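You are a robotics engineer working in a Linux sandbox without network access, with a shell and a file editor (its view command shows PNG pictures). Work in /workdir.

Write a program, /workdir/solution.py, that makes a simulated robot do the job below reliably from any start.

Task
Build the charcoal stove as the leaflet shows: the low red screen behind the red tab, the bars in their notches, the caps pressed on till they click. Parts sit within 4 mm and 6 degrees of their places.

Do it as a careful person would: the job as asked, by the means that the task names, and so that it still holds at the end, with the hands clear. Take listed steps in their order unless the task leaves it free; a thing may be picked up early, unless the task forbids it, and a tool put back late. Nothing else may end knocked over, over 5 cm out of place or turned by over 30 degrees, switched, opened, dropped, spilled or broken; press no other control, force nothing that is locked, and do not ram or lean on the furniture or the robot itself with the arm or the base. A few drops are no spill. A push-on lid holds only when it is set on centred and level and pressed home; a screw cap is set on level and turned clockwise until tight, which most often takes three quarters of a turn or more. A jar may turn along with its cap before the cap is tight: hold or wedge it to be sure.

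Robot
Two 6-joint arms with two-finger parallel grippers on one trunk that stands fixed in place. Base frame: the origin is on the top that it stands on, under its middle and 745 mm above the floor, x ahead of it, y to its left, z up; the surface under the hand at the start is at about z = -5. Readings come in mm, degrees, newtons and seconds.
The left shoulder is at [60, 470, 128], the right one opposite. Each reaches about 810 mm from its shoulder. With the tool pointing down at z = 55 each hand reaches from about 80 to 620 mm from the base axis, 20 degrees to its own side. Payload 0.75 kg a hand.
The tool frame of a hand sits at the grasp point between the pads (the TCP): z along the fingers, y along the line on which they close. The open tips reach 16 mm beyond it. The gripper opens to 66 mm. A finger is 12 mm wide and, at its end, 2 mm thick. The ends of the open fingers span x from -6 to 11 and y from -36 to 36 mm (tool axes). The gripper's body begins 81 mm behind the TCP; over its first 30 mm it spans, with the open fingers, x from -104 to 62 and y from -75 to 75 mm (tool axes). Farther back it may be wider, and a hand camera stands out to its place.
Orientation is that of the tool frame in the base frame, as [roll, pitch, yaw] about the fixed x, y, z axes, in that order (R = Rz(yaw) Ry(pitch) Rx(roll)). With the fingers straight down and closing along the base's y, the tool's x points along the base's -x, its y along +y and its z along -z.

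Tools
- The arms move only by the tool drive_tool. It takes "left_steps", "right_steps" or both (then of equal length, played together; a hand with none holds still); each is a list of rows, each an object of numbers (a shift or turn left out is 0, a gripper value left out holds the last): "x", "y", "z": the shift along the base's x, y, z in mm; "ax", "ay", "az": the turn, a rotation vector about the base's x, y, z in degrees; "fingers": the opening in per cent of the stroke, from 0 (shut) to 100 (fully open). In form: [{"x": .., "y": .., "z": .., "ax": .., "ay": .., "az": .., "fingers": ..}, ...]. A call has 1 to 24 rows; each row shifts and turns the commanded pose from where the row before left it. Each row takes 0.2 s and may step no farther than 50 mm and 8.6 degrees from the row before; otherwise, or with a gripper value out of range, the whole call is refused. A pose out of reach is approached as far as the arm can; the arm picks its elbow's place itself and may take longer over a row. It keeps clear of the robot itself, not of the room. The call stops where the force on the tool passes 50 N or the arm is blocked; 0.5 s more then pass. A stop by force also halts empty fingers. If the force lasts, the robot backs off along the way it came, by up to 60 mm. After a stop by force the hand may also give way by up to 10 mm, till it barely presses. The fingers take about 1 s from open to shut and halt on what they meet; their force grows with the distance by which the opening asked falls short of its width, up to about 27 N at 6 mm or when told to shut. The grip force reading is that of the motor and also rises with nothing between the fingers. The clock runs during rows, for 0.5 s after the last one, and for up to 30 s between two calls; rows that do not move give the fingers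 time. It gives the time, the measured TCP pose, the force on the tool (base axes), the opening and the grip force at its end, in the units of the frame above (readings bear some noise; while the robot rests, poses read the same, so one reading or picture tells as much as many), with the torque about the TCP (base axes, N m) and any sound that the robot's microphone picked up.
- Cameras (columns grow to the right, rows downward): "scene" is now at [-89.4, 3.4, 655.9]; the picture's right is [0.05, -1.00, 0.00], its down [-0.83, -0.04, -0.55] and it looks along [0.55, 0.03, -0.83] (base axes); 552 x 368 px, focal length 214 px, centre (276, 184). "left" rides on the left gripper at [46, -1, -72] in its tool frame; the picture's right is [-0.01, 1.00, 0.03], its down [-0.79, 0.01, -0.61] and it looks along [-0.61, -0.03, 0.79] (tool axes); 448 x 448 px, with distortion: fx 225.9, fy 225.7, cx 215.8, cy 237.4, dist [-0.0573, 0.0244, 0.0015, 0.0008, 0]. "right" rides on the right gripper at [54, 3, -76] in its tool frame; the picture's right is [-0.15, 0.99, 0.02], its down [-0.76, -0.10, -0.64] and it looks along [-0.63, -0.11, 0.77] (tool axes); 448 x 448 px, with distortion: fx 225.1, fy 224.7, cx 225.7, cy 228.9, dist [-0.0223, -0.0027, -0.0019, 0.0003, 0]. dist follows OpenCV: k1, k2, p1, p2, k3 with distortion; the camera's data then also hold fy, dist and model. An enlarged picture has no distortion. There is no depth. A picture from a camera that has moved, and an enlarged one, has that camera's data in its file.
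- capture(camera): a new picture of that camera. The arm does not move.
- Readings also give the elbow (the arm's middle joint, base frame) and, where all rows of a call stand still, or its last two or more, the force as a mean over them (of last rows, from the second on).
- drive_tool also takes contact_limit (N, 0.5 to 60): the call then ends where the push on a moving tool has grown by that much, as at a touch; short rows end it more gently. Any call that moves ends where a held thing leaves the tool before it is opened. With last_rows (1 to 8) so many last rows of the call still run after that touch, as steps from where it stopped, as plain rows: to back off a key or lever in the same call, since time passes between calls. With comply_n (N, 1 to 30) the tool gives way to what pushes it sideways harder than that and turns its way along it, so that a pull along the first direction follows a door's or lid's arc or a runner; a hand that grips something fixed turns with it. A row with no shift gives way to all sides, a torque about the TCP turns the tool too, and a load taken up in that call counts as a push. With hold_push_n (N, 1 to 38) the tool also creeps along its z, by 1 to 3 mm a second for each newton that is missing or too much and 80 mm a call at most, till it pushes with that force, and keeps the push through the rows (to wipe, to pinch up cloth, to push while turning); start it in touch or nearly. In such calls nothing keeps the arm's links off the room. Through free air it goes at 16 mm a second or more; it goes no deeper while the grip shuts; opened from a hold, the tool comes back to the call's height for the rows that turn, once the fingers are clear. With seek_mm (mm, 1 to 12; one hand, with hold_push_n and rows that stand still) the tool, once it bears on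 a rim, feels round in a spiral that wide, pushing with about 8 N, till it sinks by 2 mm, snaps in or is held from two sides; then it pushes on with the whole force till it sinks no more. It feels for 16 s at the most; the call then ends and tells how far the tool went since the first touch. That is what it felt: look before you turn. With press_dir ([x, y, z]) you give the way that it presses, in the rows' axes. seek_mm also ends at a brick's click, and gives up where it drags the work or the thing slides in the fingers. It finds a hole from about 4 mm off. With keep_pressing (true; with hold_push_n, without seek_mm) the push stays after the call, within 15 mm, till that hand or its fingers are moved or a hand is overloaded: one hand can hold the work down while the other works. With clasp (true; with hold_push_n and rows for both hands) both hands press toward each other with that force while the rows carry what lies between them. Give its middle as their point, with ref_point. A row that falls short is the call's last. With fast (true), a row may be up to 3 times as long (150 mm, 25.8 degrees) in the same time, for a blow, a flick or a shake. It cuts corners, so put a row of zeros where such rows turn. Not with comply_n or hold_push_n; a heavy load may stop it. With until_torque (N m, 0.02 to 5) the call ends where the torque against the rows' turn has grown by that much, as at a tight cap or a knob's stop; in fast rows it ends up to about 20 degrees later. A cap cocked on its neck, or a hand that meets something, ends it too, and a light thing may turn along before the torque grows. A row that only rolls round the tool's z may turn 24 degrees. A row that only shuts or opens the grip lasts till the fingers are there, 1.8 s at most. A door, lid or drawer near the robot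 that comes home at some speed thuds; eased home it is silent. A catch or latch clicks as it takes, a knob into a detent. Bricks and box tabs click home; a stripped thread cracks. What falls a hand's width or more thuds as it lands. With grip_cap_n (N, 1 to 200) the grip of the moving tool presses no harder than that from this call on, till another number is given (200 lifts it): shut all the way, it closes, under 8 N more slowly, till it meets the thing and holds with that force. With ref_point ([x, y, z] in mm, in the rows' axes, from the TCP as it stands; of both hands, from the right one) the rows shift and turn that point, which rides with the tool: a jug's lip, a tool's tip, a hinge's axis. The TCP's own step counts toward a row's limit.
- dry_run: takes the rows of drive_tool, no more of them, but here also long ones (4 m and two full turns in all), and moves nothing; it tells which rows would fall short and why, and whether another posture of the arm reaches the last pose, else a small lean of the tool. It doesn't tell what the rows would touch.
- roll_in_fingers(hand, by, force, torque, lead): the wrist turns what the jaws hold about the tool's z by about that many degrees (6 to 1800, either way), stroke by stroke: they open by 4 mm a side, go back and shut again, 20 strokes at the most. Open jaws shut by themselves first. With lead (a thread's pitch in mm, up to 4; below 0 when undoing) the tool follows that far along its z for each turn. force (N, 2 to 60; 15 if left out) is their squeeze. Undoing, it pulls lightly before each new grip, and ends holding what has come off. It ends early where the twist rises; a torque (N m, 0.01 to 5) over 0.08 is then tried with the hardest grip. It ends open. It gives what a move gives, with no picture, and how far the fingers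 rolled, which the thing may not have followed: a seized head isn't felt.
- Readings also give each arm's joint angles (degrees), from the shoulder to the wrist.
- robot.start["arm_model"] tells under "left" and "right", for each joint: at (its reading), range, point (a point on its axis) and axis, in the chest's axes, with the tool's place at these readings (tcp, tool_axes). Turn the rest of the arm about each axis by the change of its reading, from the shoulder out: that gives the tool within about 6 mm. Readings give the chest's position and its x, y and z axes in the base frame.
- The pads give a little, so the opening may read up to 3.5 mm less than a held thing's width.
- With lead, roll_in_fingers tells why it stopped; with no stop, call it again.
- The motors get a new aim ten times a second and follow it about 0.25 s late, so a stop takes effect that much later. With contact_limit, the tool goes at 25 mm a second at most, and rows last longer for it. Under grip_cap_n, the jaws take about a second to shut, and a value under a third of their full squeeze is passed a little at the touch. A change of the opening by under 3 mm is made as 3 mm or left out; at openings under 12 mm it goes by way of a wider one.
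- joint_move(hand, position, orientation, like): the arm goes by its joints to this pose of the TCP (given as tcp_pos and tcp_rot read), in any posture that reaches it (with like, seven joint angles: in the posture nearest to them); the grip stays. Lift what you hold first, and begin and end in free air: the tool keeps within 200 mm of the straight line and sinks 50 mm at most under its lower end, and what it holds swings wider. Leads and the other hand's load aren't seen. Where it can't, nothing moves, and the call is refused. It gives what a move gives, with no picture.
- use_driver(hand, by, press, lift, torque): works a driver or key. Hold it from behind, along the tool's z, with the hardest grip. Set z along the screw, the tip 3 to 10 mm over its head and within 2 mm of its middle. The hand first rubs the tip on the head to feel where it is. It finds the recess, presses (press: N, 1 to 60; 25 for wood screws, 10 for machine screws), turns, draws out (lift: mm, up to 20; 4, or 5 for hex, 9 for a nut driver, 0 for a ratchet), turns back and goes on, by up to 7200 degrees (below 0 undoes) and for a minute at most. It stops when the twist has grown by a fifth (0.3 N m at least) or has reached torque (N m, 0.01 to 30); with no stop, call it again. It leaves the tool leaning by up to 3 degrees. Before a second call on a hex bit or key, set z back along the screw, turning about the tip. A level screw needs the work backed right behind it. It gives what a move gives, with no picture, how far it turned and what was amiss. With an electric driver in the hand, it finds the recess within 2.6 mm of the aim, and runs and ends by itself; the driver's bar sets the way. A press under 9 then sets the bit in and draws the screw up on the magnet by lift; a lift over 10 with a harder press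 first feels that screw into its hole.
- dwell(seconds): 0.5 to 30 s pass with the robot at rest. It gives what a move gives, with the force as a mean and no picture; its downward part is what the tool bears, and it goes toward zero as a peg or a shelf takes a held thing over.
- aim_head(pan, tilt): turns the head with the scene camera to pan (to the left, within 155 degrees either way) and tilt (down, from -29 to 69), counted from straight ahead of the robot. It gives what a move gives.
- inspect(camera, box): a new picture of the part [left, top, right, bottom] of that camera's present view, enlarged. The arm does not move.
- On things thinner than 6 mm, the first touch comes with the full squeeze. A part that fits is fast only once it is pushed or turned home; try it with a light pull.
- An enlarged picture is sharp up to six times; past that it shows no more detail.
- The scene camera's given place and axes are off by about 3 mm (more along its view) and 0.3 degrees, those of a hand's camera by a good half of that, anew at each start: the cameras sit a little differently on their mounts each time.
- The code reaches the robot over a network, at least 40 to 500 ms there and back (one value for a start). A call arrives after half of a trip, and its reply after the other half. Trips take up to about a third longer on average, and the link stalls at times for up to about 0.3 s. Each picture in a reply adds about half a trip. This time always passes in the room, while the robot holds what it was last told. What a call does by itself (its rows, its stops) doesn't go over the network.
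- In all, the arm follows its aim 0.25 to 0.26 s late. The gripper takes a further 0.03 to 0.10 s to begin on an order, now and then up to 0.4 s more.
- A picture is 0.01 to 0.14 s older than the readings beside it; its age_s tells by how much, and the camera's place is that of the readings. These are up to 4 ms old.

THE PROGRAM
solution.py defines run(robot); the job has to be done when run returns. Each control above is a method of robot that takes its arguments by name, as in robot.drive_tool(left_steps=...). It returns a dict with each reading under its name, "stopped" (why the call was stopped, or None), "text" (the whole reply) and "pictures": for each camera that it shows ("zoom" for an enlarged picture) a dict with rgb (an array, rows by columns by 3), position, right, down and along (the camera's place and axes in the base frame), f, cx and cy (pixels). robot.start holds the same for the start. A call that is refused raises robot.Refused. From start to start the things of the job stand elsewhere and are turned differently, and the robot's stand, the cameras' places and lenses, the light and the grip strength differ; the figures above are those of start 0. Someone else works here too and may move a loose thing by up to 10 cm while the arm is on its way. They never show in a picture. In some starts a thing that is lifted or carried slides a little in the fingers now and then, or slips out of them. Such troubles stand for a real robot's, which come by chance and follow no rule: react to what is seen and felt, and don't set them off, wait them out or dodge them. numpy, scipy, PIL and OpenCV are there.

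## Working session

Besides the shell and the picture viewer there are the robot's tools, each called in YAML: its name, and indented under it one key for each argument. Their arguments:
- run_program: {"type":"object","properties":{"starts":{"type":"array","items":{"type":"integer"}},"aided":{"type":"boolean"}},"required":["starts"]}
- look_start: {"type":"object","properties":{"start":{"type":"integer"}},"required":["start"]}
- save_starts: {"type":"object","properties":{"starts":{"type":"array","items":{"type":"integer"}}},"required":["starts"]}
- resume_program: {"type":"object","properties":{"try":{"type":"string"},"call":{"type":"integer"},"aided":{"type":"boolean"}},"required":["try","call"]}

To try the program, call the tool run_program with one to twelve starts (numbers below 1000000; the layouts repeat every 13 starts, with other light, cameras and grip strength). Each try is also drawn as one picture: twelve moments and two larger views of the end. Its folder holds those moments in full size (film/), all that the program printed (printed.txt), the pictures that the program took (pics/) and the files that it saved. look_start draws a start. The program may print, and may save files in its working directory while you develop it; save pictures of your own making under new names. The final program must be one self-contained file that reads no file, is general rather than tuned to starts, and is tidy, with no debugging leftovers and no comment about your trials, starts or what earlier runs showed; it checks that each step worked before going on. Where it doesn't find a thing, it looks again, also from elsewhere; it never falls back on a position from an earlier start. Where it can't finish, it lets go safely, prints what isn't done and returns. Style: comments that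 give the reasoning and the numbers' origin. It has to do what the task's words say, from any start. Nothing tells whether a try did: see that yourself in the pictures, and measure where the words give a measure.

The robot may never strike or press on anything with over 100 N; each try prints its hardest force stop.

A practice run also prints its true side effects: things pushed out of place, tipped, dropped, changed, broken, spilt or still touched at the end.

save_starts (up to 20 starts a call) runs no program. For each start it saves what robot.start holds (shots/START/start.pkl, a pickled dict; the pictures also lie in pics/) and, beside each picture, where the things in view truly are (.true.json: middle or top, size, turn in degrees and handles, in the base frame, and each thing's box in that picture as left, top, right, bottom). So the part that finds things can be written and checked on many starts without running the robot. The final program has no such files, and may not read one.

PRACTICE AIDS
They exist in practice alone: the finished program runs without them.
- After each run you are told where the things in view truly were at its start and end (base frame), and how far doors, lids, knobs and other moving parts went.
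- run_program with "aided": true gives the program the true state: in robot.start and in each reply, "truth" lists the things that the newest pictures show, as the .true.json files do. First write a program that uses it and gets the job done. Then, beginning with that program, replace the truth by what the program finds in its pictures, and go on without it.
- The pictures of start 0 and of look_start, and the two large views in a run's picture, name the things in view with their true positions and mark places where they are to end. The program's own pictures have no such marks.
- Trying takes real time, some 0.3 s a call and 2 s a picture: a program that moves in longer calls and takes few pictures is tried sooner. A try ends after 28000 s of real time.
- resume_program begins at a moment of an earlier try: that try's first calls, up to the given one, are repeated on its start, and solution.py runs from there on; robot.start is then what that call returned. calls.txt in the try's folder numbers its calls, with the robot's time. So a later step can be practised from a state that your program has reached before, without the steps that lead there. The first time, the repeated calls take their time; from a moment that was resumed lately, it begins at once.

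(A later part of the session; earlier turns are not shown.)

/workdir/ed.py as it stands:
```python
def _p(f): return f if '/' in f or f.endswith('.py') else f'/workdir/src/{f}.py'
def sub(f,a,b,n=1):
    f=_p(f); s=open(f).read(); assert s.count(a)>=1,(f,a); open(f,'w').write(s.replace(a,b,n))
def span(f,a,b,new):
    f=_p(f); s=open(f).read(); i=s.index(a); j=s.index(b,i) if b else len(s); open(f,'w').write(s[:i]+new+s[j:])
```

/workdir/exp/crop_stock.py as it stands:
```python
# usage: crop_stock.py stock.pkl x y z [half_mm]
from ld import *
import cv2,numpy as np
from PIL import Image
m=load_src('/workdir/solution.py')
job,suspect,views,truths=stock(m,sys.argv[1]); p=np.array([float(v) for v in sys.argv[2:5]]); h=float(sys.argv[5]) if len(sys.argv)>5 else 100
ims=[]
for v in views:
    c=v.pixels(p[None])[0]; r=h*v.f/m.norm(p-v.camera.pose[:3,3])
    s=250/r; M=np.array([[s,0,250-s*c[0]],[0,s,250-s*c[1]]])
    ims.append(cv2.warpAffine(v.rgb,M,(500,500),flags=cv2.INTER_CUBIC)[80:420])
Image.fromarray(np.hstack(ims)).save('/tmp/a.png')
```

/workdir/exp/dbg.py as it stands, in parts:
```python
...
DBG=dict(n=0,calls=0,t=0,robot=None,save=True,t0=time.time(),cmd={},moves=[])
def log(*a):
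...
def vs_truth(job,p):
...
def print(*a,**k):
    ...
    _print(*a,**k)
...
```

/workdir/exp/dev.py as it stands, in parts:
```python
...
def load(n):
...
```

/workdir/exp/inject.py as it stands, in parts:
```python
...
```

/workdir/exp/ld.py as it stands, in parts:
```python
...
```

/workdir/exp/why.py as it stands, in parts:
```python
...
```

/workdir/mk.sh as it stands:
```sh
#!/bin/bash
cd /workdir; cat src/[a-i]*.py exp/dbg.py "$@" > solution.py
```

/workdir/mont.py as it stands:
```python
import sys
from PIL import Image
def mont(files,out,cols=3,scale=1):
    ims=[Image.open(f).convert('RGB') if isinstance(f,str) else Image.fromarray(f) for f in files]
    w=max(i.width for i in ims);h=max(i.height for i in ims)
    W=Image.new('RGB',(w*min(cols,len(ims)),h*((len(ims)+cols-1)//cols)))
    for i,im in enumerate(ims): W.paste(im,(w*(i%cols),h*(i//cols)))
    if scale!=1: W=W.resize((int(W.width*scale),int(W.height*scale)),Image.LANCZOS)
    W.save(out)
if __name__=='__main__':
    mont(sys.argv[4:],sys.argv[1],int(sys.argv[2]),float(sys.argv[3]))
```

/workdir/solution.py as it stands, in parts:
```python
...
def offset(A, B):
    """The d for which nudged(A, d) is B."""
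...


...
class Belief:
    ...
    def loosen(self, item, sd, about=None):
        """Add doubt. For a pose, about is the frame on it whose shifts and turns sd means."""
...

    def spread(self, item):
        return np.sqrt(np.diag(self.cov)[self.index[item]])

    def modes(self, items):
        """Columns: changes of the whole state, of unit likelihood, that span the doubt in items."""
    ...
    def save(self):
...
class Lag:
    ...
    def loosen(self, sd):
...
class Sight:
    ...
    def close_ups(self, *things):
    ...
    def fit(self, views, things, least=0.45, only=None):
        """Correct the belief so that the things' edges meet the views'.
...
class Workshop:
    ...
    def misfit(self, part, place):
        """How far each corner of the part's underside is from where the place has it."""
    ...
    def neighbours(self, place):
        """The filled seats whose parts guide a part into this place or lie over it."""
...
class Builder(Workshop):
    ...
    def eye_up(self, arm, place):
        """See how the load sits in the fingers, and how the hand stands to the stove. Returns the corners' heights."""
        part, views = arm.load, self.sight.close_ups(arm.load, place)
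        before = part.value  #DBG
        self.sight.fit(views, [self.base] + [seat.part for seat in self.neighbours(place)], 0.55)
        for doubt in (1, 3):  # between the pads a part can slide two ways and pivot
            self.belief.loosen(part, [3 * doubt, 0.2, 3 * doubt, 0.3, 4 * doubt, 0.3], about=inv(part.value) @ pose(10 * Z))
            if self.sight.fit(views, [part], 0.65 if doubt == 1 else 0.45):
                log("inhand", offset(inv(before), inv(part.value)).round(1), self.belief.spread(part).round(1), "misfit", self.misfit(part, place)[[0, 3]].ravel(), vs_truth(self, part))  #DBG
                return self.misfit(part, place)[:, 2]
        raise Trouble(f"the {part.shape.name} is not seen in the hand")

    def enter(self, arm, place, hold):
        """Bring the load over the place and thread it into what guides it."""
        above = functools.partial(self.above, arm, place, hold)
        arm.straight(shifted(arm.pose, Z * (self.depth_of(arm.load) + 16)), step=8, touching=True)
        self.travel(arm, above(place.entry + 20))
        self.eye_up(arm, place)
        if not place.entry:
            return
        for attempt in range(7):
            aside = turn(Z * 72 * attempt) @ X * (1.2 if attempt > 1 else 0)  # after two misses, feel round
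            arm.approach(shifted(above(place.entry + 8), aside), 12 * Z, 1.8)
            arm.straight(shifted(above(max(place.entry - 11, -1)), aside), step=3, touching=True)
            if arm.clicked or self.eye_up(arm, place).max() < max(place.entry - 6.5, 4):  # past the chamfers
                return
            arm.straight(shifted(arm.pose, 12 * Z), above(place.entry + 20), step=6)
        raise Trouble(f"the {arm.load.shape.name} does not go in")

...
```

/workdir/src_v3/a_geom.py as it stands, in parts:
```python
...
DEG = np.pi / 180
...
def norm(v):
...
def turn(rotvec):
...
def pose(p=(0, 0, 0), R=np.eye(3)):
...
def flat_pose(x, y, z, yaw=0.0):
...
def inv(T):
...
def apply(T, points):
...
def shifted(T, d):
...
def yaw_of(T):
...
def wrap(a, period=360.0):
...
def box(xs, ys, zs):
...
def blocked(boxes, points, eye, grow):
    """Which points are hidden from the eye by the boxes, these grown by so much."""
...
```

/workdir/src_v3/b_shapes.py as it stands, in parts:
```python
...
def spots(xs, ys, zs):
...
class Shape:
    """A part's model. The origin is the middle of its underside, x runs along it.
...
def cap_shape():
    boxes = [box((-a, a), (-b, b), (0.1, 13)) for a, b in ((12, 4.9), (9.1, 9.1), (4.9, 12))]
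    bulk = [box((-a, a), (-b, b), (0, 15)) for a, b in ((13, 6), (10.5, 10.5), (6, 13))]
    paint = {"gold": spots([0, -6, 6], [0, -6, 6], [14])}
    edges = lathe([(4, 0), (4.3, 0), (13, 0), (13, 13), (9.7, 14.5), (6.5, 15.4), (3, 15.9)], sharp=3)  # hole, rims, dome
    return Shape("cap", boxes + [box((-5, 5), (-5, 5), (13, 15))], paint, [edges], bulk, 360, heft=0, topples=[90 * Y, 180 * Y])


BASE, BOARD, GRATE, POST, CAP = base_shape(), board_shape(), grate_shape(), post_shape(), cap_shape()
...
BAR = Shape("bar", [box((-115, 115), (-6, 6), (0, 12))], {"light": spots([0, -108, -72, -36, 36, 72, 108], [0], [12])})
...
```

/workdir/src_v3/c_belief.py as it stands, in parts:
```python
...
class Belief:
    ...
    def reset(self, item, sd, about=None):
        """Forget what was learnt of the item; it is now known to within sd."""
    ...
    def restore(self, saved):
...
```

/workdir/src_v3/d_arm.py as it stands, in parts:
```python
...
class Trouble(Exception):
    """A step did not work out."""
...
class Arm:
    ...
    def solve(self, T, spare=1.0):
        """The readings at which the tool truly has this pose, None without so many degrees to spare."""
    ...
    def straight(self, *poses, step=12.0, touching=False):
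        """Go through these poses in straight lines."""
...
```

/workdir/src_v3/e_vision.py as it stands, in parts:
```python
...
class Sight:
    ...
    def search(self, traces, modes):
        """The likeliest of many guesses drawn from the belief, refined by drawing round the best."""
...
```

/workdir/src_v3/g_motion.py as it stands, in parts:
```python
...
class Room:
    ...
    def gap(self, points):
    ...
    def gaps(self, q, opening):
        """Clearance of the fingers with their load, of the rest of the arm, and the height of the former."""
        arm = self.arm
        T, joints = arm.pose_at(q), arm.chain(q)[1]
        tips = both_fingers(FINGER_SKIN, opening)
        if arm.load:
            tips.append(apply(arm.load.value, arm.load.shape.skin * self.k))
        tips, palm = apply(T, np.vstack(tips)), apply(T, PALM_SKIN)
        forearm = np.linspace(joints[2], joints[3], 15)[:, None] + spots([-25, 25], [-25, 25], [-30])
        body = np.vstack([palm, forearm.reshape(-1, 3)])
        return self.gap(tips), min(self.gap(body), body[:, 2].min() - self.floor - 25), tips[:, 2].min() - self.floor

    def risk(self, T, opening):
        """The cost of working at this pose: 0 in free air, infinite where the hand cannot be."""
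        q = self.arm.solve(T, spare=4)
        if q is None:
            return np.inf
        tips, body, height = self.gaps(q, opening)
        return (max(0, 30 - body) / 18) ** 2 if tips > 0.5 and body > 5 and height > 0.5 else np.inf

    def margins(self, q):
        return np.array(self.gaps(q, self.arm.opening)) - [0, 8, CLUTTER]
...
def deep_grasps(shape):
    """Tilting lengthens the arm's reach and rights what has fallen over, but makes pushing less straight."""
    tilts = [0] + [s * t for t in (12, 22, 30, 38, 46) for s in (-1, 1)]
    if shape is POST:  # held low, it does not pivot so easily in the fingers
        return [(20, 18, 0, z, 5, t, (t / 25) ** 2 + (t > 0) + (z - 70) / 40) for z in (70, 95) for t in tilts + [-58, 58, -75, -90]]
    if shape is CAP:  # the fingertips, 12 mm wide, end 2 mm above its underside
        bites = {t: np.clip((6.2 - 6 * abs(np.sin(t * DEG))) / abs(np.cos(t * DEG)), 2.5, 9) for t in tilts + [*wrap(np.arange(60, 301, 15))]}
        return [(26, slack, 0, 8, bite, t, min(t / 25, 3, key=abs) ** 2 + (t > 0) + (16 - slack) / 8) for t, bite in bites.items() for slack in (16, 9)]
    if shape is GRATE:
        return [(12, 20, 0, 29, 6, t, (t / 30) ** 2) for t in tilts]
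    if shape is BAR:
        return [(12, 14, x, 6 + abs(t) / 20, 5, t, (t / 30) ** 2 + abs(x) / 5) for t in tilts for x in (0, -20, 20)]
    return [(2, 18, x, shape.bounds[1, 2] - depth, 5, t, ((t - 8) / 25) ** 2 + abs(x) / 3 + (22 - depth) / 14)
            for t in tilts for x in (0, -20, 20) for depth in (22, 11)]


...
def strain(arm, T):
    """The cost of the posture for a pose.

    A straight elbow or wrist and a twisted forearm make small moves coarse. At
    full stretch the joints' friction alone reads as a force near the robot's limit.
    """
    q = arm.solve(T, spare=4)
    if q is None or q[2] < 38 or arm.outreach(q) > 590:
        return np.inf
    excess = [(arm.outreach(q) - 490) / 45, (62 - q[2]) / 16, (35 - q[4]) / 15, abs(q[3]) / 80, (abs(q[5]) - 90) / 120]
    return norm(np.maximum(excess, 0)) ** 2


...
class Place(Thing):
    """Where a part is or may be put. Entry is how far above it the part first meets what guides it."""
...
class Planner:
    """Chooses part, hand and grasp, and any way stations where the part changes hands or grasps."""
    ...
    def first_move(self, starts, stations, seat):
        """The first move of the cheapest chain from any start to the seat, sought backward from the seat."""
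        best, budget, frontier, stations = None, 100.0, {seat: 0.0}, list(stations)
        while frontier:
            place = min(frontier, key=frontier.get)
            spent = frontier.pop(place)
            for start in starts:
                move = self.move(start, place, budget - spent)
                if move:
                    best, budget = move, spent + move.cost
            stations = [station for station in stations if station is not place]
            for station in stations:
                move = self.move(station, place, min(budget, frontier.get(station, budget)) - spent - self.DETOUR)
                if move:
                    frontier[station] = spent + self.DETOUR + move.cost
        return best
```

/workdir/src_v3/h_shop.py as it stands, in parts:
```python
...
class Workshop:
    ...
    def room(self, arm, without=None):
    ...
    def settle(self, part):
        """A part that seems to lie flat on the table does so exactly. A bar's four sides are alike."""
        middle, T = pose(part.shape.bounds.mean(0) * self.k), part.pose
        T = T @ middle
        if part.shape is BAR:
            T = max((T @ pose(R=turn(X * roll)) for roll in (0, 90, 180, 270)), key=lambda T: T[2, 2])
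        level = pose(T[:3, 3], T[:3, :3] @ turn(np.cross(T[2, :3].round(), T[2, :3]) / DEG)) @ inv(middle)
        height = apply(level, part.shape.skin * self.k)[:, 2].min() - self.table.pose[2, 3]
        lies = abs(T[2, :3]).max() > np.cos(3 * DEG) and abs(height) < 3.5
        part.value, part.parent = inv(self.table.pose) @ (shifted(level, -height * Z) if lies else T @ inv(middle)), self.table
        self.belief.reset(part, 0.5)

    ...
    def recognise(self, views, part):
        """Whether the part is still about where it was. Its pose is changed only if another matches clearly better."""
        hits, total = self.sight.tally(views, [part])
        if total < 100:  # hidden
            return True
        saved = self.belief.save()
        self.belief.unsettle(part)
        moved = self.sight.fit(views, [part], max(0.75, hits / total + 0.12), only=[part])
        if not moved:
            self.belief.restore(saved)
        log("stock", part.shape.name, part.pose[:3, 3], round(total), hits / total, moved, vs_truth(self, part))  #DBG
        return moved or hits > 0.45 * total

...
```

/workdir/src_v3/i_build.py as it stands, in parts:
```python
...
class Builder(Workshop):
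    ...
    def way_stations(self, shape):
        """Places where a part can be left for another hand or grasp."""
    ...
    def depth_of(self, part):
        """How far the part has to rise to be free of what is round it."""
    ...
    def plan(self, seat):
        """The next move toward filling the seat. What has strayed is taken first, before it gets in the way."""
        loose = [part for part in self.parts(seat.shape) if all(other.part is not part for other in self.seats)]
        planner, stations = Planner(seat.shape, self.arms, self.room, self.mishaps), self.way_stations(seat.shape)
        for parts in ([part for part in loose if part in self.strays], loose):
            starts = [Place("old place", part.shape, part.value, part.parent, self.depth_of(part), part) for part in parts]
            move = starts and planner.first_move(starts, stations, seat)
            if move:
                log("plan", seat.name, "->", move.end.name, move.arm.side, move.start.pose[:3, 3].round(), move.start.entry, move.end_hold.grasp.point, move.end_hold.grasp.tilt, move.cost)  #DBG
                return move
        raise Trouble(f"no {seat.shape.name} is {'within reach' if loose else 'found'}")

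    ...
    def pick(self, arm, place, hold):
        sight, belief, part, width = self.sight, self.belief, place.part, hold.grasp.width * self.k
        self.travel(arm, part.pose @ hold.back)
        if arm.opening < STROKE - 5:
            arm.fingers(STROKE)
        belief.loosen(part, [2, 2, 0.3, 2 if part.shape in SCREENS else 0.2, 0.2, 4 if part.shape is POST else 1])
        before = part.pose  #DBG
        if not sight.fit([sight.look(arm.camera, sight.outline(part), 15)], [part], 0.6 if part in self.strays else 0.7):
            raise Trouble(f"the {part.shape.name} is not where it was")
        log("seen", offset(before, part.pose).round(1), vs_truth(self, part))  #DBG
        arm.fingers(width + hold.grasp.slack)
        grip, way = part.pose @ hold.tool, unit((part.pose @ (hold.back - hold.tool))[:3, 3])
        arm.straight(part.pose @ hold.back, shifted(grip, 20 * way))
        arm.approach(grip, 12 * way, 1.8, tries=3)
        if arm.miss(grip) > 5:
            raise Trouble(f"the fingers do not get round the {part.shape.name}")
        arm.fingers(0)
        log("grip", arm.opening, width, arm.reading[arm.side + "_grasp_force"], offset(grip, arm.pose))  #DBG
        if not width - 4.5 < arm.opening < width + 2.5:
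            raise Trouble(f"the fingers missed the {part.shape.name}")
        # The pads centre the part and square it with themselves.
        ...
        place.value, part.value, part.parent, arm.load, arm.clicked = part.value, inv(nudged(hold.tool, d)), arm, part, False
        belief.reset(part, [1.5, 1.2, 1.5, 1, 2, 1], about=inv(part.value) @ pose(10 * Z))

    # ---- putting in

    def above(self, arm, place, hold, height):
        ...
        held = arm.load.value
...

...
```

```bash
cd /workdir && cat > /tmp/e.py <<'E'
from ed import *
span('h_shop','        """A part that seems to lie flat on the table does so exactly.','        level = pose(','''        """A part that seems to lie flat on the table does so exactly."""
        middle = pose(part.shape.bounds.mean(0) * self.k)
        T = part.pose @ middle
        if part.shape is BAR:  # it lies on one of its four like sides; its roll hardly shows
            roll = np.arctan2(T[2, 1], T[2, 2]) / DEG
            T = T @ pose(R=turn(X * (wrap(roll, 90) * (abs(wrap(roll, 90)) > 22) - roll)))
''')
sub('h_shop','''        if not moved:
            self.belief.restore(saved)
''','''        if moved:
            self.settle(part)
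        else:
            self.belief.restore(saved)
''')
sub('g_motion','''        return [(12, 14, x, 6 + abs(t) / 20, 5, t, (t / 30) ** 2 + abs(x) / 5) for t in tilts for x in (0, -20, 20)]''',
'''        return [(12, slack, x, 6 + abs(t) / 20, 5, t, (t / 30) ** 2 + abs(x) ** 0.5 + (14 - slack) / 2)
                for t in tilts for x in (0, -20, 20, -50, 50, -80, 80, -105, 105) for slack in (14, 7)]''')
span('i_build','        planner, stations = Planner(','            if move:','''        stations = self.way_stations(seat.shape)
        for stray in [part for part in loose if part in self.strays] + [None]:
            parts = [stray] if stray else [part for part in loose if part not in self.strays]
            starts = [Place("old place", part.shape, part.value, part.parent, self.depth_of(part), part) for part in parts]
            planner = Planner(seat.shape, self.arms, lambda arm, part: self.room(arm, part or stray), self.mishaps)
            move = starts and planner.first_move(starts, stations, seat)
''')
E
PYTHONPATH=. python3 /tmp/e.py && ./mk.sh && for s in 38 42 43 44 45 46 47; do echo -n "026_start$s:$(ls runs/026_start$s | grep stock | sed 's/stock//;s/.pkl//' | sort -n | tail -1) "; done > /tmp/cases; cat /tmp/cases; cd exp; export OMP_NUM_THREADS=1; (python3 why.py $(cut -d' ' -f1-3 /tmp/cases) > /tmp/w1 2>&1 & python3 why.py $(cut -d' ' -f4-7 /tmp/cases) > /tmp/w2 2>&1; wait; cat /tmp/w1 /tmp/w2)
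```

```text
026_start38:790 026_start42:1017 026_start43:960 026_start44:240 026_start45:1022 026_start46:766 026_start47:876 026_start38:790 bar in base [  1.1 -97.6   8. ] [-0.8 -0.5 -0.2] [-0.2 -0.1  1. ] depth 108 True
plan front bar -> front bar right [381.  -3.  22.] 108 [-80.    0.    7.1] -22 11.922553291294609
16 s
026_start42:1017 bar in base [-211.7 -251.5  -18.8] [-0.1 -1.  -0. ] [-0. -0.  1.] depth 0 True
plan front bar -> way station right [ 153. -146.   -6.] 0 [0.  0.  6.6] -12 1.4049737745933977
2 s
026_start43:960 cap in base [  50.6 -153.3   -2.9] [-0.1 -1.  -0. ] [ 0.  0. -1.] depth 0 True
026_start43:960 cap in base [  96.5 -149.1   -0.1] [-0.2  0.4  0.9] [-0.3  0.8 -0.5] depth 2 True
no cap is within reach
117 s
026_start44:240 grate in base [-9.6 59.   1.6] [-1.  0. -0.] [-0.  0.  1.] depth 22 True
plan left grate -> left grate left [358. 153.  18.] 22 [ 0  0 29] 0 0.00015917620274475615
0 s
026_start45:1022 cap in base [ -59.  -143.8    0.2] [0.3 0.5 0.8] [-0.   0.9 -0.5] depth 2 True
no cap is within reach
59 s
026_start46:766 bar in base [ -42.3 -144.1  -18.5] [1.  0.1 0. ] [-0.  0.  1.] depth 20 True
plan front bar -> front bar right [291. -61.  -8.] 20 [80.   0.   7.1] 22 12.722721327773382
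6 s
026_start47:876 bar in base [-130.5 -325.2    0.1] [-0.1  1.  -0. ] [-0.  0.  1.] depth 14 False
026_start47:876 bar in base [-150.8 -294.7   -0. ] [ 0.1 -1.   0. ] [-0.  0.  1.] depth 0 True
plan middle bar -> way station right [ 217. -198.   16.] 0 [-105.    0.    6.] 0 10.548452100646111
25 s
```

```bash
cd /workdir/exp && export OMP_NUM_THREADS=1; python3 crop_stock.py ../runs/026_start43/stock960.pkl 430 85 0 170; cp /tmp/a.png /tmp/a1.png; python3 crop_stock.py ../runs/026_start45/stock1022.pkl 296 20 0 170; cp /tmp/a.png /tmp/a2.png; ls ../runs/025_start29 | grep stock; grep -h "hunted\|PRINT" ../runs/025_start29/log.txt | tail -8 | cut -c1-150; cd ..; python3 mont.py /tmp/a.png 1 1 /tmp/a1.png /tmp/a2.png
```

```text
stock1010.pkl
stock1030.pkl
stock576.pkl
stock612.pkl
stock748.pkl
stock84.pkl
stock931.pkl
stock967.pkl
stock990.pkl
[934] hunted cap [327.1 -52.5 7.5] [0.3 1. 0.1] est-true [-2.8 -0.1 1.1] yaw 31.5 tilt 85.9/85
[944] PRINT Setback: the fingers do not get round the cap
[970] hunted cap [330.5 -37.8 7.8] [-0.2 -1. -0.1] est-true [-3. -3.3 0.3] yaw 28.9 tilt 93.8/85
[970] PRINT Setback: no cap is within reach
[990] PRINT Setback: no cap is within reach
[1010] PRINT Setback: no cap is within reach
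[1030] PRINT Setback: no cap is within reach
[1030] PRINT Not done: front right cap
```

View /tmp/a.png

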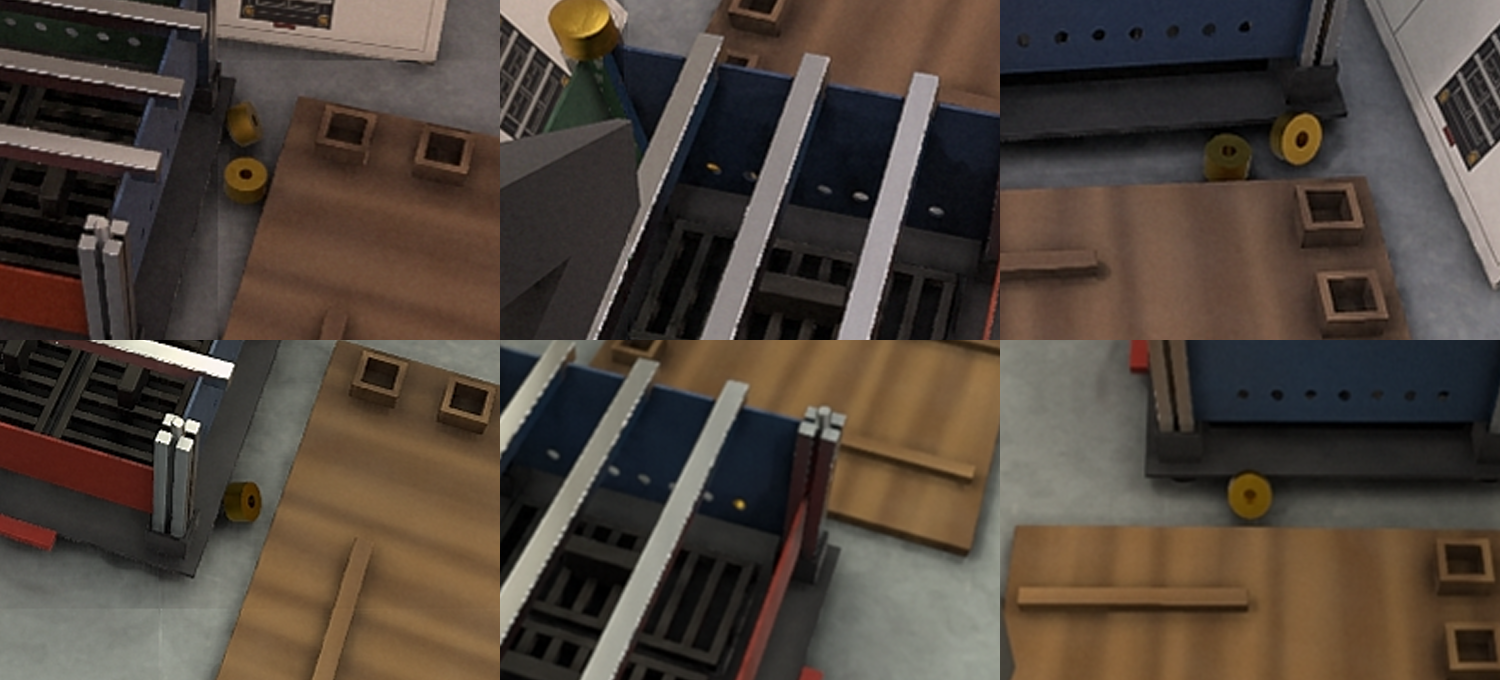

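```bash
cd /workdir && for d in runs/026_start*; do grep -A12 "hunted cap" $d/log.txt | grep "hunted cap\| plan " | awk -v d=${d: -2} '/hunted/{printf "\n%s %s %s", d,$1,$NF} / plan /{printf "  -> %s %s t=%s c=%s", ($7=="way"?"WS":"seat"), ($7=="way"?$9:$10), $(NF-1), $NF}'; done; echo; python3 -c "
import pickle
s=pickle.load(open('/workdir/runs/026_start43/record.pkl','rb'))[2]; print(s['arm_model']['right']['range'])"
```

```text
39 [708] 0.0/0  -> seat left t=0 c=0.68
39 [845] 0.2/0  -> WS right t=-12 c=0.81
39 [947] 1.6/0  -> seat right t=-12 c=0.75
40 [686] 2.1/0  -> WS right t=-12 c=0.26
40 [791] 2.0/0  -> seat right t=-30 c=4.09
40 [865] 1.3/0  -> WS right t=0 c=0.57
40 [901] 0.9/0  -> WS right t=-12 c=0.85
40 [943] 0.8/0  -> WS right t=0 c=0.91
40 [988] 1.4/0  -> WS right t=-22 c=1.05
41 [785] 89.7/0  -> seat left t=-60.0 c=7.57
41 [882] 0.0/0  -> seat left t=-12 c=0.23
41 [950] 0.8/0  -> seat left t=-22 c=2.33
43 [707] 180.0/1  -> seat left t=-22 c=1.8
43 [745] 117.0/1  -> WS right t=0 c=0.09
43 [783] 0.6/0  -> seat left t=-30 c=2.62
43 [863] 0.6/0  -> seat left t=-22 c=1.31
45 [743] 1.2/0  -> WS right t=-12 c=0.94
45 [867] 1.2/0  -> WS right t=-12 c=0.96
45 [962] 121.6/0
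48 [816] 2.0/0  -> WS right t=-12 c=0.31
48 [1024] 2.3/0  -> seat right t=0 c=0.5
49 [863] 0.0/0  -> seat left t=-12 c=0.23
49 [931] 0.0/0  -> seat left t=-22 c=1.13
49 [1002] 0.0/0  -> seat left t=-12 c=0.23
49 [1070] 0.8/0  -> seat right t=-30 c=2.11
[[-175.0, 175.0], [-104.0, 70.0], [0.0, 0.0], [2.0, 178.0], [-175.0, 175.0], [-105.0, 126.0], [-175.0, 175.0]]
```

```bash
cd /workdir && cat > /tmp/e.py <<'E'
from ed import *
sub('g_motion','''        return self.gap(tips), min(self.gap(body), body[:, 2].min() - self.floor - 25), tips[:, 2].min() - self.floor
''','''        lowest = body[:, 2].min() - self.floor  # the table counts as nearer than it is, for the clutter on it
        return self.gap(tips), min(self.gap(body), max(lowest - 25, lowest / 3.6)), tips[:, 2].min() - self.floor
''')
sub('g_motion','''for t in tilts + [*wrap(np.arange(60, 301, 15))]}''','''for t in all_round}''')
sub('g_motion','''    if shape is CAP:  # the fingertips, 12 mm wide, end 2 mm above its underside
''','''    if shape is CAP:  # the fingertips, 12 mm wide, end 2 mm above its underside
        all_round = [*tilts, *range(60, 121, 15), *range(-120, -59, 15), *wrap(np.add(tilts, 180))]
''')
sub('g_motion','''    if q is None or q[2] < 38 or arm.outreach(q) > 590:
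        return np.inf
    excess = [(arm.outreach(q) - 490) / 45, (62 - q[2]) / 16, (35 - q[4]) / 15, abs(q[3]) / 80, (abs(q[5]) - 90) / 120]
    return norm(np.maximum(excess, 0)) ** 2
''','''    if q is None:
        return np.inf
    outreach = arm.outreach(q)
    excess = [(outreach - 490) / 45, (62 - q[2]) / 16, (35 - q[4]) / 15, abs(q[3]) / 80, (abs(q[5]) - 90) / 120]
    return norm(np.maximum(excess, 0)) ** 2 + 20 * (q[2] < 38 or outreach > 590)
''')
sub('g_motion','''full stretch the joints' friction alone reads as a force near the robot's limit.
''','''full stretch the joints' friction alone reads as a force near the robot's
    limit, so that is a last resort.
''')
sub('b_shapes','''    return Shape("cap", boxes + [box((-5, 5), (-5, 5), (13, 15))], paint, [edges], bulk, 360, heft=0, topples=[90 * Y, 180 * Y])
''','''    # At the table a hand can pitch through 76 degrees only. Let go at 104 degrees a cap tips onto its side, at 38 upright.
    topples = [lean * Y for lean in (38, 90, 104, 180)]
    return Shape("cap", boxes + [box((-5, 5), (-5, 5), (13, 15))], paint, [edges], bulk, 360, heft=0, topples=topples)
''')
E
PYTHONPATH=. python3 /tmp/e.py && ./mk.sh && cd exp; export OMP_NUM_THREADS=1; (python3 why.py 026_start43:960 > /tmp/w1 2>&1 & python3 why.py 026_start45:1022 025_start29:1030 > /tmp/w2 2>&1; wait; cat /tmp/w1 /tmp/w2)
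```

```text
026_start43:960 cap in base [  50.6 -153.3   -2.9] [-0.1 -1.  -0. ] [ 0.  0. -1.] depth 0 True
026_start43:960 cap in base [  96.5 -149.1   -0.1] [-0.2  0.4  0.9] [-0.3  0.8 -0.5] depth 2 True
plan front left cap -> way station right [415.  85.  14.] 0 [0 0 8] -142.0 20.32156008108854
112 s
026_start45:1022 cap in base [ -59.  -143.8    0.2] [0.3 0.5 0.8] [-0.   0.9 -0.5] depth 2 True
plan front right cap -> way station right [296.  20.  12.] 2 [0 0 8] -158.0 11.741747335821566
132 s
025_start29:1030 cap in base [ -25.4 -148.2   -5.3] [ 0.2  0.  -1. ] [-0.2 -1.  -0.1] depth 4 True
plan front right cap -> front right cap right [331. -38.   8.] 4 [0 0 8] 60 11.222443151967788
46 s
```

```bash
cd /workdir && cat > /tmp/e.py <<'E'
from ed import *
sub('i_build','''    # ---- putting in
''','''    def drag_out(self, arm):
        """A bar that has slid under the plate or a screen is dragged out by the shortest clear way."""
        bar, room = arm.load, self.room(arm)
        spine = apply(bar.pose, spots(range(-115, 116), [0], [12]) * self.k)
        stove = [self.base] + [seat.part for seat in self.seats if seat.part]

        def gap(shift):
            q = arm.solve(shifted(arm.pose, shift))
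            return -np.inf if q is None else min(0, *room.gaps(q, arm.opening))

        ways = [flat_pose(0, 0, 0, yaw_of(bar.pose) + yaw)[:3, 0] for yaw in (0, 90, 180, 270)]
        for distance in range(0, 240, 10):
            ways = [way for way in ways if gap(way * distance) >= gap(0) - 3]
            for way in ways:
                if not any(blocked(t.shape.boxes * self.k, apply(inv(t.pose), spine + way * distance), 1e5 * Z, 0).any() for t in stove):
                    if distance:
                        arm.straight(shifted(arm.pose, way * (distance + 8)), step=8, touching=True)
                    return
        raise Trouble("a bar is caught under the stove")

    # ---- putting in
''')
sub('i_build','''        belief.reset(part, [1.5, 1.2, 1.5, 1, 2, 1], about=inv(part.value) @ pose(10 * Z))
''','''        belief.reset(part, [1.5, 1.2, 1.5, 1, 2, 1], about=inv(part.value) @ pose(10 * Z))
        if part.shape is BAR:
            self.drag_out(arm)
''')
E
PYTHONPATH=. python3 /tmp/e.py && ./mk.sh; grep -n "PRINT" runs/026_start42/log.txt runs/025_start28/log.txt | grep -i "post" ; L=$(grep -n "post does not go in" runs/026_start42/log.txt | head -1 | cut -d: -f1); sed -n "$((L-75)),$((L))p" runs/026_start42/log.txt | grep -v "fit#" | cut -c1-200 | head -50
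```

```text
runs/026_start42/log.txt:299:[327] PRINT Trying again: the post does not go in
runs/026_start42/log.txt:354:[381] PRINT Trying again: the post does not go in
runs/026_start42/log.txt:403:[433] PRINT Setback: the post had to be put back
runs/025_start28/log.txt:236:[251] PRINT Trying again: the post does not go in
[249] mv l n=4 [-2.7 0.8 -3.1] err [1.3 -0.2 2.2] [0.1 -0. -0.2] F [1. -2. 4.] w 19.8
[250] mv l n=4 [-1.3 0.2 -2.2] err [0.6 -0.6 0.4] [-0.2 -0.1 0.2] F [2. -0. 3.] w 19.8
[251] mv lT n=7 [-0.6 0.6 -19.4] err [0.6 0.1 2.1] [-0.2 -0.1 0.1] F [2. -0. 3.] w 19.8
[254] inhand [-0.1 0.1 -0.1 -0. -0.2 -0.] [0.2 0.2 0.3 0.2 0.1 0.3] misfit [0.4 -0.2 13.5 0.4 -0.2 13.5] est-true [2.9 -0.4 0.3] yaw 0.7 tilt 0.2/0
[255] mv lT n=4 [-0.5 -0.1 -14.5] err [0.1 -0.1 0.9] [-0.1 -0. -0.2] F [3. -1. 8.] w 19.8
[257] mv l n=8 [0.4 -0.3 86.3] err [1. -0.4 -2.2] [0.2 0. -0.] F [0. -1. -5.] w 38.7
[260] placed 0.95 [0.7 0.1 -0.9 0.7 0.1 -0.9] False est-true [4. 0.5 -0.1] yaw 0.7 tilt 0.1/0
[260] plan back right post -> back right post right [496. -207. 6.] 16 [0 0 70] -38 7.17
[261] mv l n=21 [-187. 146. 199.2] err [-0.3 -0.4 -2.2] [0.1 -0. 0.1] F [4. 2. 4.] w 38.7
[264] mv r n=21 [226.9 87. -213.6] err [1.8 -0. 0.6] [0.1 0.1 -0.7] F [-10. -3. -2.] w 65.7
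[265] seen [1.2 -0.8 0. -0. 0.1 4.] est-true [2.9 -1.2 1.2] yaw 0.1 tilt 0.1/0
[267] mv r n=11 [5.5 53.6 -68.5] err [0.9 -1.1 -0.5] [0.1 -0.2 -0.] F [3. 0. 4.] w 38.7
[268] mv r n=3 [-0.9 13.4 -15.2] err [-0.5 0. -0.1] [-0. -0. -0.1] F [-0. 1. 4.] w 38.7
[269] grip 20.0 20.49 30.0 [-0.3 0.5 0.1 0.1 -0.1 -0.]
[270] mv rT n=5 [0. -0. 32.] err [0.3 0.6 4.4] [0.2 -0.4 -0.1] F [6. 1. -5.] w 20.0
[272] mv r n=24 [-40.2 225.7 13.8] err [0.7 -0.5 4.4] [-0.1 -0.3 -0.3] F [-6. -10. -1.] w 20.0
[275] inhand [1.1 0.3 -0.4 0.6 -0.5 0.4] [0.3 0.3 0.3 0.2 0.2 0.5] misfit [1.4 -1.1 47.4 1.6 -0.9 47.3] est-true [3.7 -0.2 28.3] yaw 0.1 tilt 0.2/0
[276] mv r n=3 [-1.7 1.3 -16.9] err [0.9 -0.3 2.8] [-0.1 0.1 -0.2] F [2. 3. 4.] w 20.0
[277] mv r n=4 [-0.9 0.3 -2.8] err [0. -0.5 0.8] [0. -0.1 -0.1] F [2. 5. 3.] w 20.0
[278] mv rT n=7 [-0. 0.6 -19.8] err [0.9 0.6 16.6] [-0. -1.3 0.5] F [-1. 4. 17.] w 20.0
[281] inhand [-3.1 -0.1 -4.2 -0.3 -1.7 0.2] [0.3 0.3 0.3 0.2 0.2 0.4] misfit [0.4 0.4 22.8 0.6 0.5 22.8] est-true [3.9 -0.2 23.7] yaw 0.1 tilt 0.5/1
[282] mv r n=7 [-0.9 -0.9 19.7] err [0.2 1.1 5.7] [0.6 -0.2 -0.2] F [7. 13. -3.] w 20.0
[283] mv r n=3 [-0.2 -1.1 -17.7] err [-0. -0.3 2.] [0.2 -0. -0.2] F [1. 4. 4.] w 20.0
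[284] mv r n=4 [-0. 0.3 -2.] err [-0.6 -0.7 1.] [0.3 -0.3 -0.4] F [-2. -7. -2.] w 20.0
[285] mv rT n=7 [0.6 0.7 -20.] err [0.4 1.1 10.8] [-0.2 -1. 0.4] F [0. 8. 15.] w 20.0
[288] inhand [-1.3 0. -2.2 -0.2 -1.2 0.1] [0.3 0.3 0.3 0.2 0.2 0.4] misfit [0.5 0.3 20.1 0.7 0.4 20.2] est-true [3.9 -0.2 21.] yaw 0.0 tilt 0.5/1
[289] mv r n=6 [-1. -0.9 22.3] err [-0.2 -0.1 5.8] [0.4 -0.1 -0.1] F [6. 12. -2.] w 20.0
[290] mv r n=3 [-0.8 0.8 -17.8] err [1.5 0. -0.2] [-0.2 0.2 0.1] F [1. 4. 4.] w 20.0
[291] mv rT n=7 [-1.5 -0. -18.8] err [1. 0.6 8.7] [-0.4 -0.8 0.4] F [-1. 2. 10.] w 20.0
[294] inhand [-0. -0. 0.1 -0.1 -0.2 0.1] [0.3 0.3 0.3 0.2 0.2 0.4] misfit [0.4 0.2 20. 0.5 0.4 20.4] est-true [2.9 -0.1 20.1] yaw 0.1 tilt 0.8/1
[295] mv r n=6 [0.4 -1.1 22.4] err [0.6 0.1 3.1] [0.3 -0.4 0.1] F [3. 2. -7.] w 20.0
[296] mv r n=3 [-1.6 -0.9 -15.1] err [0.7 1.3 1.8] [-0.3 -0.2 0.2] F [1. 2. 3.] w 20.0
[297] mv r n=4 [-0.7 -1.3 -1.8] err [0.9 0.9 1.9] [-0. -0.5 0.1] F [-1. -1. 3.] w 20.0
[298] mv r n=4 [-0.9 -0.9 -1.9] err [1.2 -0.1 0.9] [0.4 -0. -0.3] F [2. 2. 4.] w 20.0
[299] mv rT n=7 [-1.2 0.1 -19.9] err [0.6 1.2 8.5] [-0.2 -0.8 0.4] F [3. 9. 12.] w 20.0
[302] inhand [-0.1 -0. -0.2 -0. -0.4 0.] [0.3 0.3 0.3 0.2 0.2 0.4] misfit [0.3 0.4 19.9 0.4 0.5 20.1] est-true [2.9 0.6 20.8] yaw -0.0 tilt 0.5/1
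[303] mv r n=6 [0.4 -0.7 22.6] err [0.5 -0.2 5.9] [0.5 -0.2 0.1] F [-0. -2. -8.] w 20.0
[304] mv r n=3 [-0.2 -0.9 -17.9] err [-0.4 0.5 -1.1] [0.2 0. -0.1] F [4. 5. 4.] w 20.0
[305] mv rT n=6 [0.4 -0.5 -17.9] err [0. 1.9 8.4] [0.1 -0.5 0.4] F [-2. -3. 8.] w 20.0
[308] inhand [0.2 0. -0.5 -0.1 -0.6 -0.] [0.3 0.3 0.3 0.2 0.2 0.4] misfit [0.4 0.4 19.9 0.5 0.5 19.9] est-true [3.6 0.4 20.7] yaw -0.0 tilt 0.1/0
[309] mv r n=6 [-0.6 -0.3 22.5] err [0.2 0.2 4.7] [0.4 -0.2 0.1] F [1. 0. -7.] w 20.0
[310] mv r n=3 [0.9 -0.2 -16.7] err [-0.8 0.3 2.] [0.1 -0. -0.1] F [0. 3. 3.] w 20.0
[311] mv r n=4 [0.7 -0.3 -2.] err [-1. -0.8 1.9] [0.1 0.1 -0.] F [1. 3. 3.] w 20.0
[312] mv r n=4 [1.1 0.8 -1.9] err [-0.8 -0.7 -1.7] [0.1 0.1 -0.1] F [1. 4. 3.] w 20.0
[313] mv r n=4 [0.8 0.7 1.7] err [-0.5 -0.1 -0.5] [-0.1 -0. 0.1] F [-2. 1. 3.] w 20.0
[314] mv rT n=7 [0.5 0.1 -18.5] err [-0.1 0.6 8.3] [-0.2 -0.3 0.3] F [-4. 0. 12.] w 20.0
[317] inhand [-0.5 0.1 -0.5 0. -0.5 -0.] [0.3 0.3 0.3 0.2 0.2 0.4] misfit [0.5 0.3 19. 0.7 0.4 19.] est-true [3.9 0.6 19.8] yaw -0.1 tilt 0.3/1
[318] mv r n=6 [-0.8 -0.7 23.5] err [-0.3 -2.7 2.3] [0.1 -0.1 -0.1] F [2. 1. -7.] w 20.0
[319] mv r n=3 [0.7 3.8 -14.3] err [-0.3 -1.1 -2.5] [-0.3 0.1 -0.1] F [-5. -9. -0.] w 20.0
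[320] mv r n=5 [0.3 1.1 2.5] err [-0.3 0.1 6.9] [-0.3 -0.6 0.6] F [-5. -7. 8.] w 20.0
```

```bash
cd /workdir && awk -F'[][]' '$2>=318 && $2<=500' runs/026_start42/log.txt | grep "inhand\|plan\|placed" | sed 's/\] \[0[^]]*\] misfit/] misfit/' | cut -c1-170 | head -34; awk -F'[][]' '$2>=294 && $2<=302' runs/026_start42/log.txt | grep "fit#"; echo; awk -F'[][]' '$2>=195 && $2<=275' runs/025_start28/log.txt | grep "inhand\|plan\|placed" | sed 's/\] \[0[^]]*\] misfit/] misfit/' | cut -c1-170
```

```text
[326] inhand [-0. -0.1 -0.4 -0. -1. 0.2] misfit [0.6 0.3 18.5 0.8 0.4 18.7] est-true [4. 0.2 19.3] yaw 0.1 tilt 0.8/1
[332] inhand [-0.4 -0.2 -0.4 -0.1 0.1 0.1] misfit [0.3 2.2 46.5 0.3 2.2 46.4] est-true [3. -0.6 18.2] yaw 0.6 tilt 0.7/1
[337] inhand [0.2 0.1 0.3 0.1 -0.1 -0.] misfit [0.6 0.2 18.3 0.8 0.4 18.5] est-true [3.6 0.6 19.1] yaw 0.1 tilt 0.3/1
[344] inhand [-0.2 0. -0.6 0.1 -0.6 0.] misfit [0.5 0.2 17.7 0.6 0.5 18.1] est-true [3.2 -0. 17.6] yaw 0.2 tilt 0.7/1
[352] inhand [-0.2 -0. 0. -0.1 -0.1 -0.] misfit [0.4 0.3 17.5 0.5 0.3 17.8] est-true [3. 0.6 18.3] yaw 0.8 tilt 0.5/1
[359] inhand [-0.4 -0.3 -0.4 -0.3 0.2 0.1] misfit [0.6 -0.1 17. 0.6 -0.1 17.2] est-true [3. -0.1 17.8] yaw 0.5 tilt 0.6/1
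[367] inhand [-0.2 0.2 -0.2 0.2 -0.5 -0.1] misfit [0.4 0.2 16.5 0.7 0.5 16.6] est-true [3.2 0.1 17.3] yaw 0.2 tilt 0.4/1
[373] inhand [0.5 0. 0.2 0.1 -0.2 -0.] misfit [0.6 0.3 17. 0.7 0.5 17.] est-true [3.6 0.4 17.7] yaw -0.1 tilt 0.1/0
[380] inhand [0.6 -0. 0.4 -0. 0. 0.] misfit [0.6 0.2 17.9 0.6 0.3 18.2] est-true [3.4 -0.2 17.7] yaw 0.7 tilt 0.6/1
[387] inhand [-6.2 -0.1 -4.7 -0. 4.1 -0.6] misfit [-3.4 7.7 27.2 -3.1 7.4 28.2] est-true [3. -1.3 13.4] yaw 0.2 tilt 4.2/4
[395] inhand [-0.3 -0.1 -0.1 -0.2 -0.2 -0.2] misfit [0.2 1. 12.5 0.5 0.7 12.6] est-true [2.8 -0.1 13.5] yaw 0.2 tilt 0.7/1
[401] inhand [0.1 -0. 0. -0.2 -0.2 -0.1] misfit [0.2 0.9 12.6 0.5 0.6 12.6] est-true [3.6 0.1 13.6] yaw -0.7 tilt 0.4/0
[407] inhand [-0.1 -0.1 -0.4 -0.1 -0.2 -0.] misfit [0.2 0.8 12. 0.5 0.5 12.1] est-true [3.1 0. 13.] yaw -0.7 tilt 0.4/0
[413] inhand [-0.5 0. -0.5 0. -0.1 -0.] misfit [0.2 1. 11.4 0.6 0.6 11.5] est-true [2.9 -0.4 12.4] yaw -1.0 tilt 1.0/1
[422] inhand [-1.1 -0. -1.5 -0.1 -0.4 -0.] misfit [0.1 0.7 9.3 0.2 0.6 9.4] est-true [3.3 0.2 10.3] yaw -0.3 tilt 0.3/0
[431] placed 0.93 [0.5 1.2 -1.3 0.7 1. -1.3] False est-true [3.5 -0.1 -0.4] yaw -0.5 tilt 0.1/0
[459] plan back right post -> back right post right [498. -207. 4.] 18 [0 0 70] -46 7.19
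[472] inhand [-0.2 0.1 -2.4 0.4 0.1 -0.] misfit [3.9 0.5 45.1 4. 0.6 44.9] est-true [3.8 0.5 0.6] yaw -0.2 tilt 0.9/1
[478] inhand [-0.2 0.1 0.1 0.3 -0.1 0.1] misfit [0.9 -0.7 10.8 1. -0.6 10.8] est-true [3.3 -0.5 0.3] yaw -0.1 tilt 0.2/0
[484] placed 0.93 [0.8 0.1 -0.5 0.8 0.1 -0.5] False est-true [3.9 0. 0.1] yaw 0.6 tilt 0.1/0
[484] plan front left post -> way station right [490. -145. 5.] 16 [0 0 70] -12 0.58
[497] inhand [4.2 -0.3 0.2 0. 0.4 0.8] misfit [-1. 5. 22.2 -1.3 4.7 22.5] est-true [1.8 4. 1.4] yaw -0.1 tilt 0.7/0
[294] fit#55 base scene+left+right q=0.95 zz=3.2
[294] fit#56 post scene+left+right q=0.75 zz=0.2
[302] fit#57 base scene+left+right q=0.93 zz=1.6
[302] fit#58 post scene+left+right q=0.77 zz=0.1

[208] inhand [-0.9 -0.3 -1.5 -1.6 -0.1 0.2] misfit [-0.4 1.6 42.7 -0.6 1.7 42.4] est-true [-2.7 2.8 22.1] yaw 0.4 tilt 1.0/1
[214] inhand [-0.3 -0. 1.2 -0.2 -0.2 0.1] misfit [0.6 -0.2 22.6 0.5 -0.1 22.7] est-true [-3.3 2. 22.2] yaw 0.2 tilt 0.3/0
[220] inhand [0.2 -0.1 -0.4 -0.7 -0.3 -0.] misfit [0.8 -0.1 22.1 0.7 -0.1 22.1] est-true [-2.7 2.1 21.6] yaw 0.2 tilt 0.1/0
[226] inhand [0.2 -0.2 0.6 -0.9 -0.4 0.1] misfit [0.7 0.3 22.8 0.7 0.4 22.9] est-true [-2.8 2.4 22.3] yaw 0.2 tilt 0.2/0
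[232] inhand [0.1 -0.2 0.3 -0.9 -0.3 -0.] misfit [0.7 -0.1 22.7 0.7 -0.1 22.8] est-true [-2.8 2. 22.2] yaw 0.1 tilt 0.1/0
[238] inhand [-0.2 -0.1 -0.7 -0.6 -0.4 0.3] misfit [0.7 -0.3 22. 0.5 -0.2 22.] est-true [-2.7 1.7 21.5] yaw 0.4 tilt 0.2/0
[244] inhand [-0. -0.1 -0.6 -0.7 -0.3 0.] misfit [0.7 -0.4 21.2 0.6 -0.2 21.2] est-true [-3.4 1.9 20.6] yaw 0.3 tilt 0.2/0
[250] inhand [0. 0.1 -1.8 -0.4 -0.2 0.] misfit [0.7 0.3 19.4 0.7 0.3 19.4] est-true [-2.7 1.6 18.8] yaw 0.1 tilt 0.1/0
[256] inhand [0. 0.3 -3.3 0. -0.1 -0.] misfit [0.3 -1. 39.9 0.3 -1. 39.8] est-true [-3. 2.2 16.3] yaw 0.8 tilt 0.1/0
[261] inhand [-0.2 0.3 -1.5 0.1 -0.1 0.1] misfit [0.5 -0.2 14.5 0.5 -0.2 14.6] est-true [-3. 2.1 14.] yaw 0.1 tilt 0.2/0
[270] placed 0.96 [0.4 -0.3 -0.5 0.3 -0.1 -0.5] False est-true [-3. 2.1 -1.1] yaw 0.4 tilt 0.1/0
[270] plan back right post -> back right post left [503. 49. 5.] 20 [0 0 70] -30 4.54
```

```bash
cd /workdir && python3 - <<'E'
import glob,re,collections,numpy as np
Q=collections.defaultdict(list)
for f in glob.glob('runs/02[56]_*/log.txt'):
    L=open(f).read().split('\n')
    for i,l in enumerate(L):
        for key in ('inhand','seen','placed'):
            if f' {key} ' in l:
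                m=re.search(r'fit#\d+ (.*?) (scene|left|right)\S* q=([\d.]+)',L[i-1])
                if m: Q[key,m.group(1)].append(float(m.group(3)))
for k in sorted(Q): print(k,len(Q[k]),np.percentile(Q[k],[0,2,10,25,50,90]).round(2))
E
```

```text
('inhand', 'bar') 176 [0.79 0.87 0.9  0.92 0.94 0.98]
('inhand', 'cap') 637 [0.71 0.78 0.9  0.95 0.97 0.99]
('inhand', 'grate') 94 [0.83 0.83 0.84 0.86 0.88 0.91]
('inhand', 'low screen') 125 [0.76 0.81 0.9  0.93 0.95 0.98]
('inhand', 'notched screen') 252 [0.79 0.81 0.85 0.87 0.89 0.93]
('inhand', 'post') 324 [0.69 0.73 0.76 0.88 0.92 0.95]
('inhand', 'tall screen') 126 [0.79 0.8  0.85 0.87 0.9  0.96]
('placed', 'bar') 92 [0.85 0.89 0.91 0.94 0.96 0.98]
('placed', 'cap') 126 [0.83 0.9  0.93 0.95 0.97 0.99]
('placed', 'grate') 47 [0.84 0.85 0.88 0.89 0.9  0.93]
('placed', 'low screen') 25 [0.87 0.87 0.89 0.92 0.94 0.96]
('placed', 'notched screen') 50 [0.81 0.81 0.83 0.85 0.87 0.92]
('placed', 'post') 143 [0.61 0.83 0.89 0.92 0.94 0.97]
('placed', 'tall screen') 25 [0.83 0.83 0.86 0.89 0.91 0.95]
('seen', 'bar') 120 [0.8  0.82 0.95 0.98 0.99 1.  ]
('seen', 'cap') 160 [0.72 0.76 0.95 0.98 0.99 1.  ]
('seen', 'grate') 64 [0.79 0.81 0.86 0.89 0.91 0.94]
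('seen', 'low screen') 25 [0.8  0.83 0.91 0.94 0.98 1.  ]
('seen', 'notched screen') 50 [0.76 0.77 0.86 0.9  0.93 0.97]
('seen', 'post') 144 [0.76 0.84 0.9  0.92 0.95 0.98]
('seen', 'tall screen') 25 [0.79 0.79 0.85 0.9  0.94 0.98]
```

```bash
cd /workdir && cat > /tmp/e.py <<'E'
from ed import *
span('i_build','        part, views = arm.load, self.sight.close_ups(arm.load, place)','    def enter(','''        sight, belief, part = self.sight, self.belief, arm.load
        views = sight.close_ups(part, place)
        was = part.value  #DBG
        sight.fit(views, [self.base] + [seat.part for seat in self.neighbours(place)], 0.55)
        # Between the pads a part can slide two ways and pivot. Most edges of a long part
        # still match after a slide along it, so a middling match is tried with more doubt.
        before, best, after = belief.save(), 0.4, None
        for doubt in (1, 3, 7):
            belief.loosen(part, [3 * doubt, 0.2, 3 * doubt, 0.3, 4 * min(doubt, 3), 0.3], about=inv(part.value) @ pose(10 * Z))
            if quality := sight.fit(views, [part], best + 0.05):
                best, after = quality, belief.save()
            belief.restore(before)
            if best > 0.87:
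                break
        if not after:
            raise Trouble(f"the {part.shape.name} is not seen in the hand")
        belief.restore(after)
        log("inhand", offset(inv(was), inv(part.value)).round(1), round(best, 2), "misfit", self.misfit(part, place)[[0, 3]].ravel(), vs_truth(self, part))  #DBG
        return self.misfit(part, place)[:, 2]

''')
sub('c_belief','''    def spread(self, item):
        return np.sqrt(np.diag(self.cov)[self.index[item]])

''','')
E
PYTHONPATH=. python3 /tmp/e.py && grep -n "spread" src/*.py exp/dbg.py; cat > final.sh <<'E'
#!/bin/bash
cd /workdir; cat src/[a-i]*.py | grep -v '#DBG$' > solution.py; python3 -m py_compile solution.py && wc -l solution.py
E
chmod +x final.sh; ./final.sh; grep -n "log(\|debug_\|DBG\|checkpoint" solution.py | grep -v "np.log"; python3 -m pyflakes solution.py 2>&1 | head
```

```text
1987 solution.py
python3.13: No module named pyflakes
```

```bash
cd /workdir && ./mk.sh exp/inject.py && rm -rf runs/02[0-3]_start*/pics runs/024_start*/record.pkl; du -sh runs
```

```text
40G	runs
```

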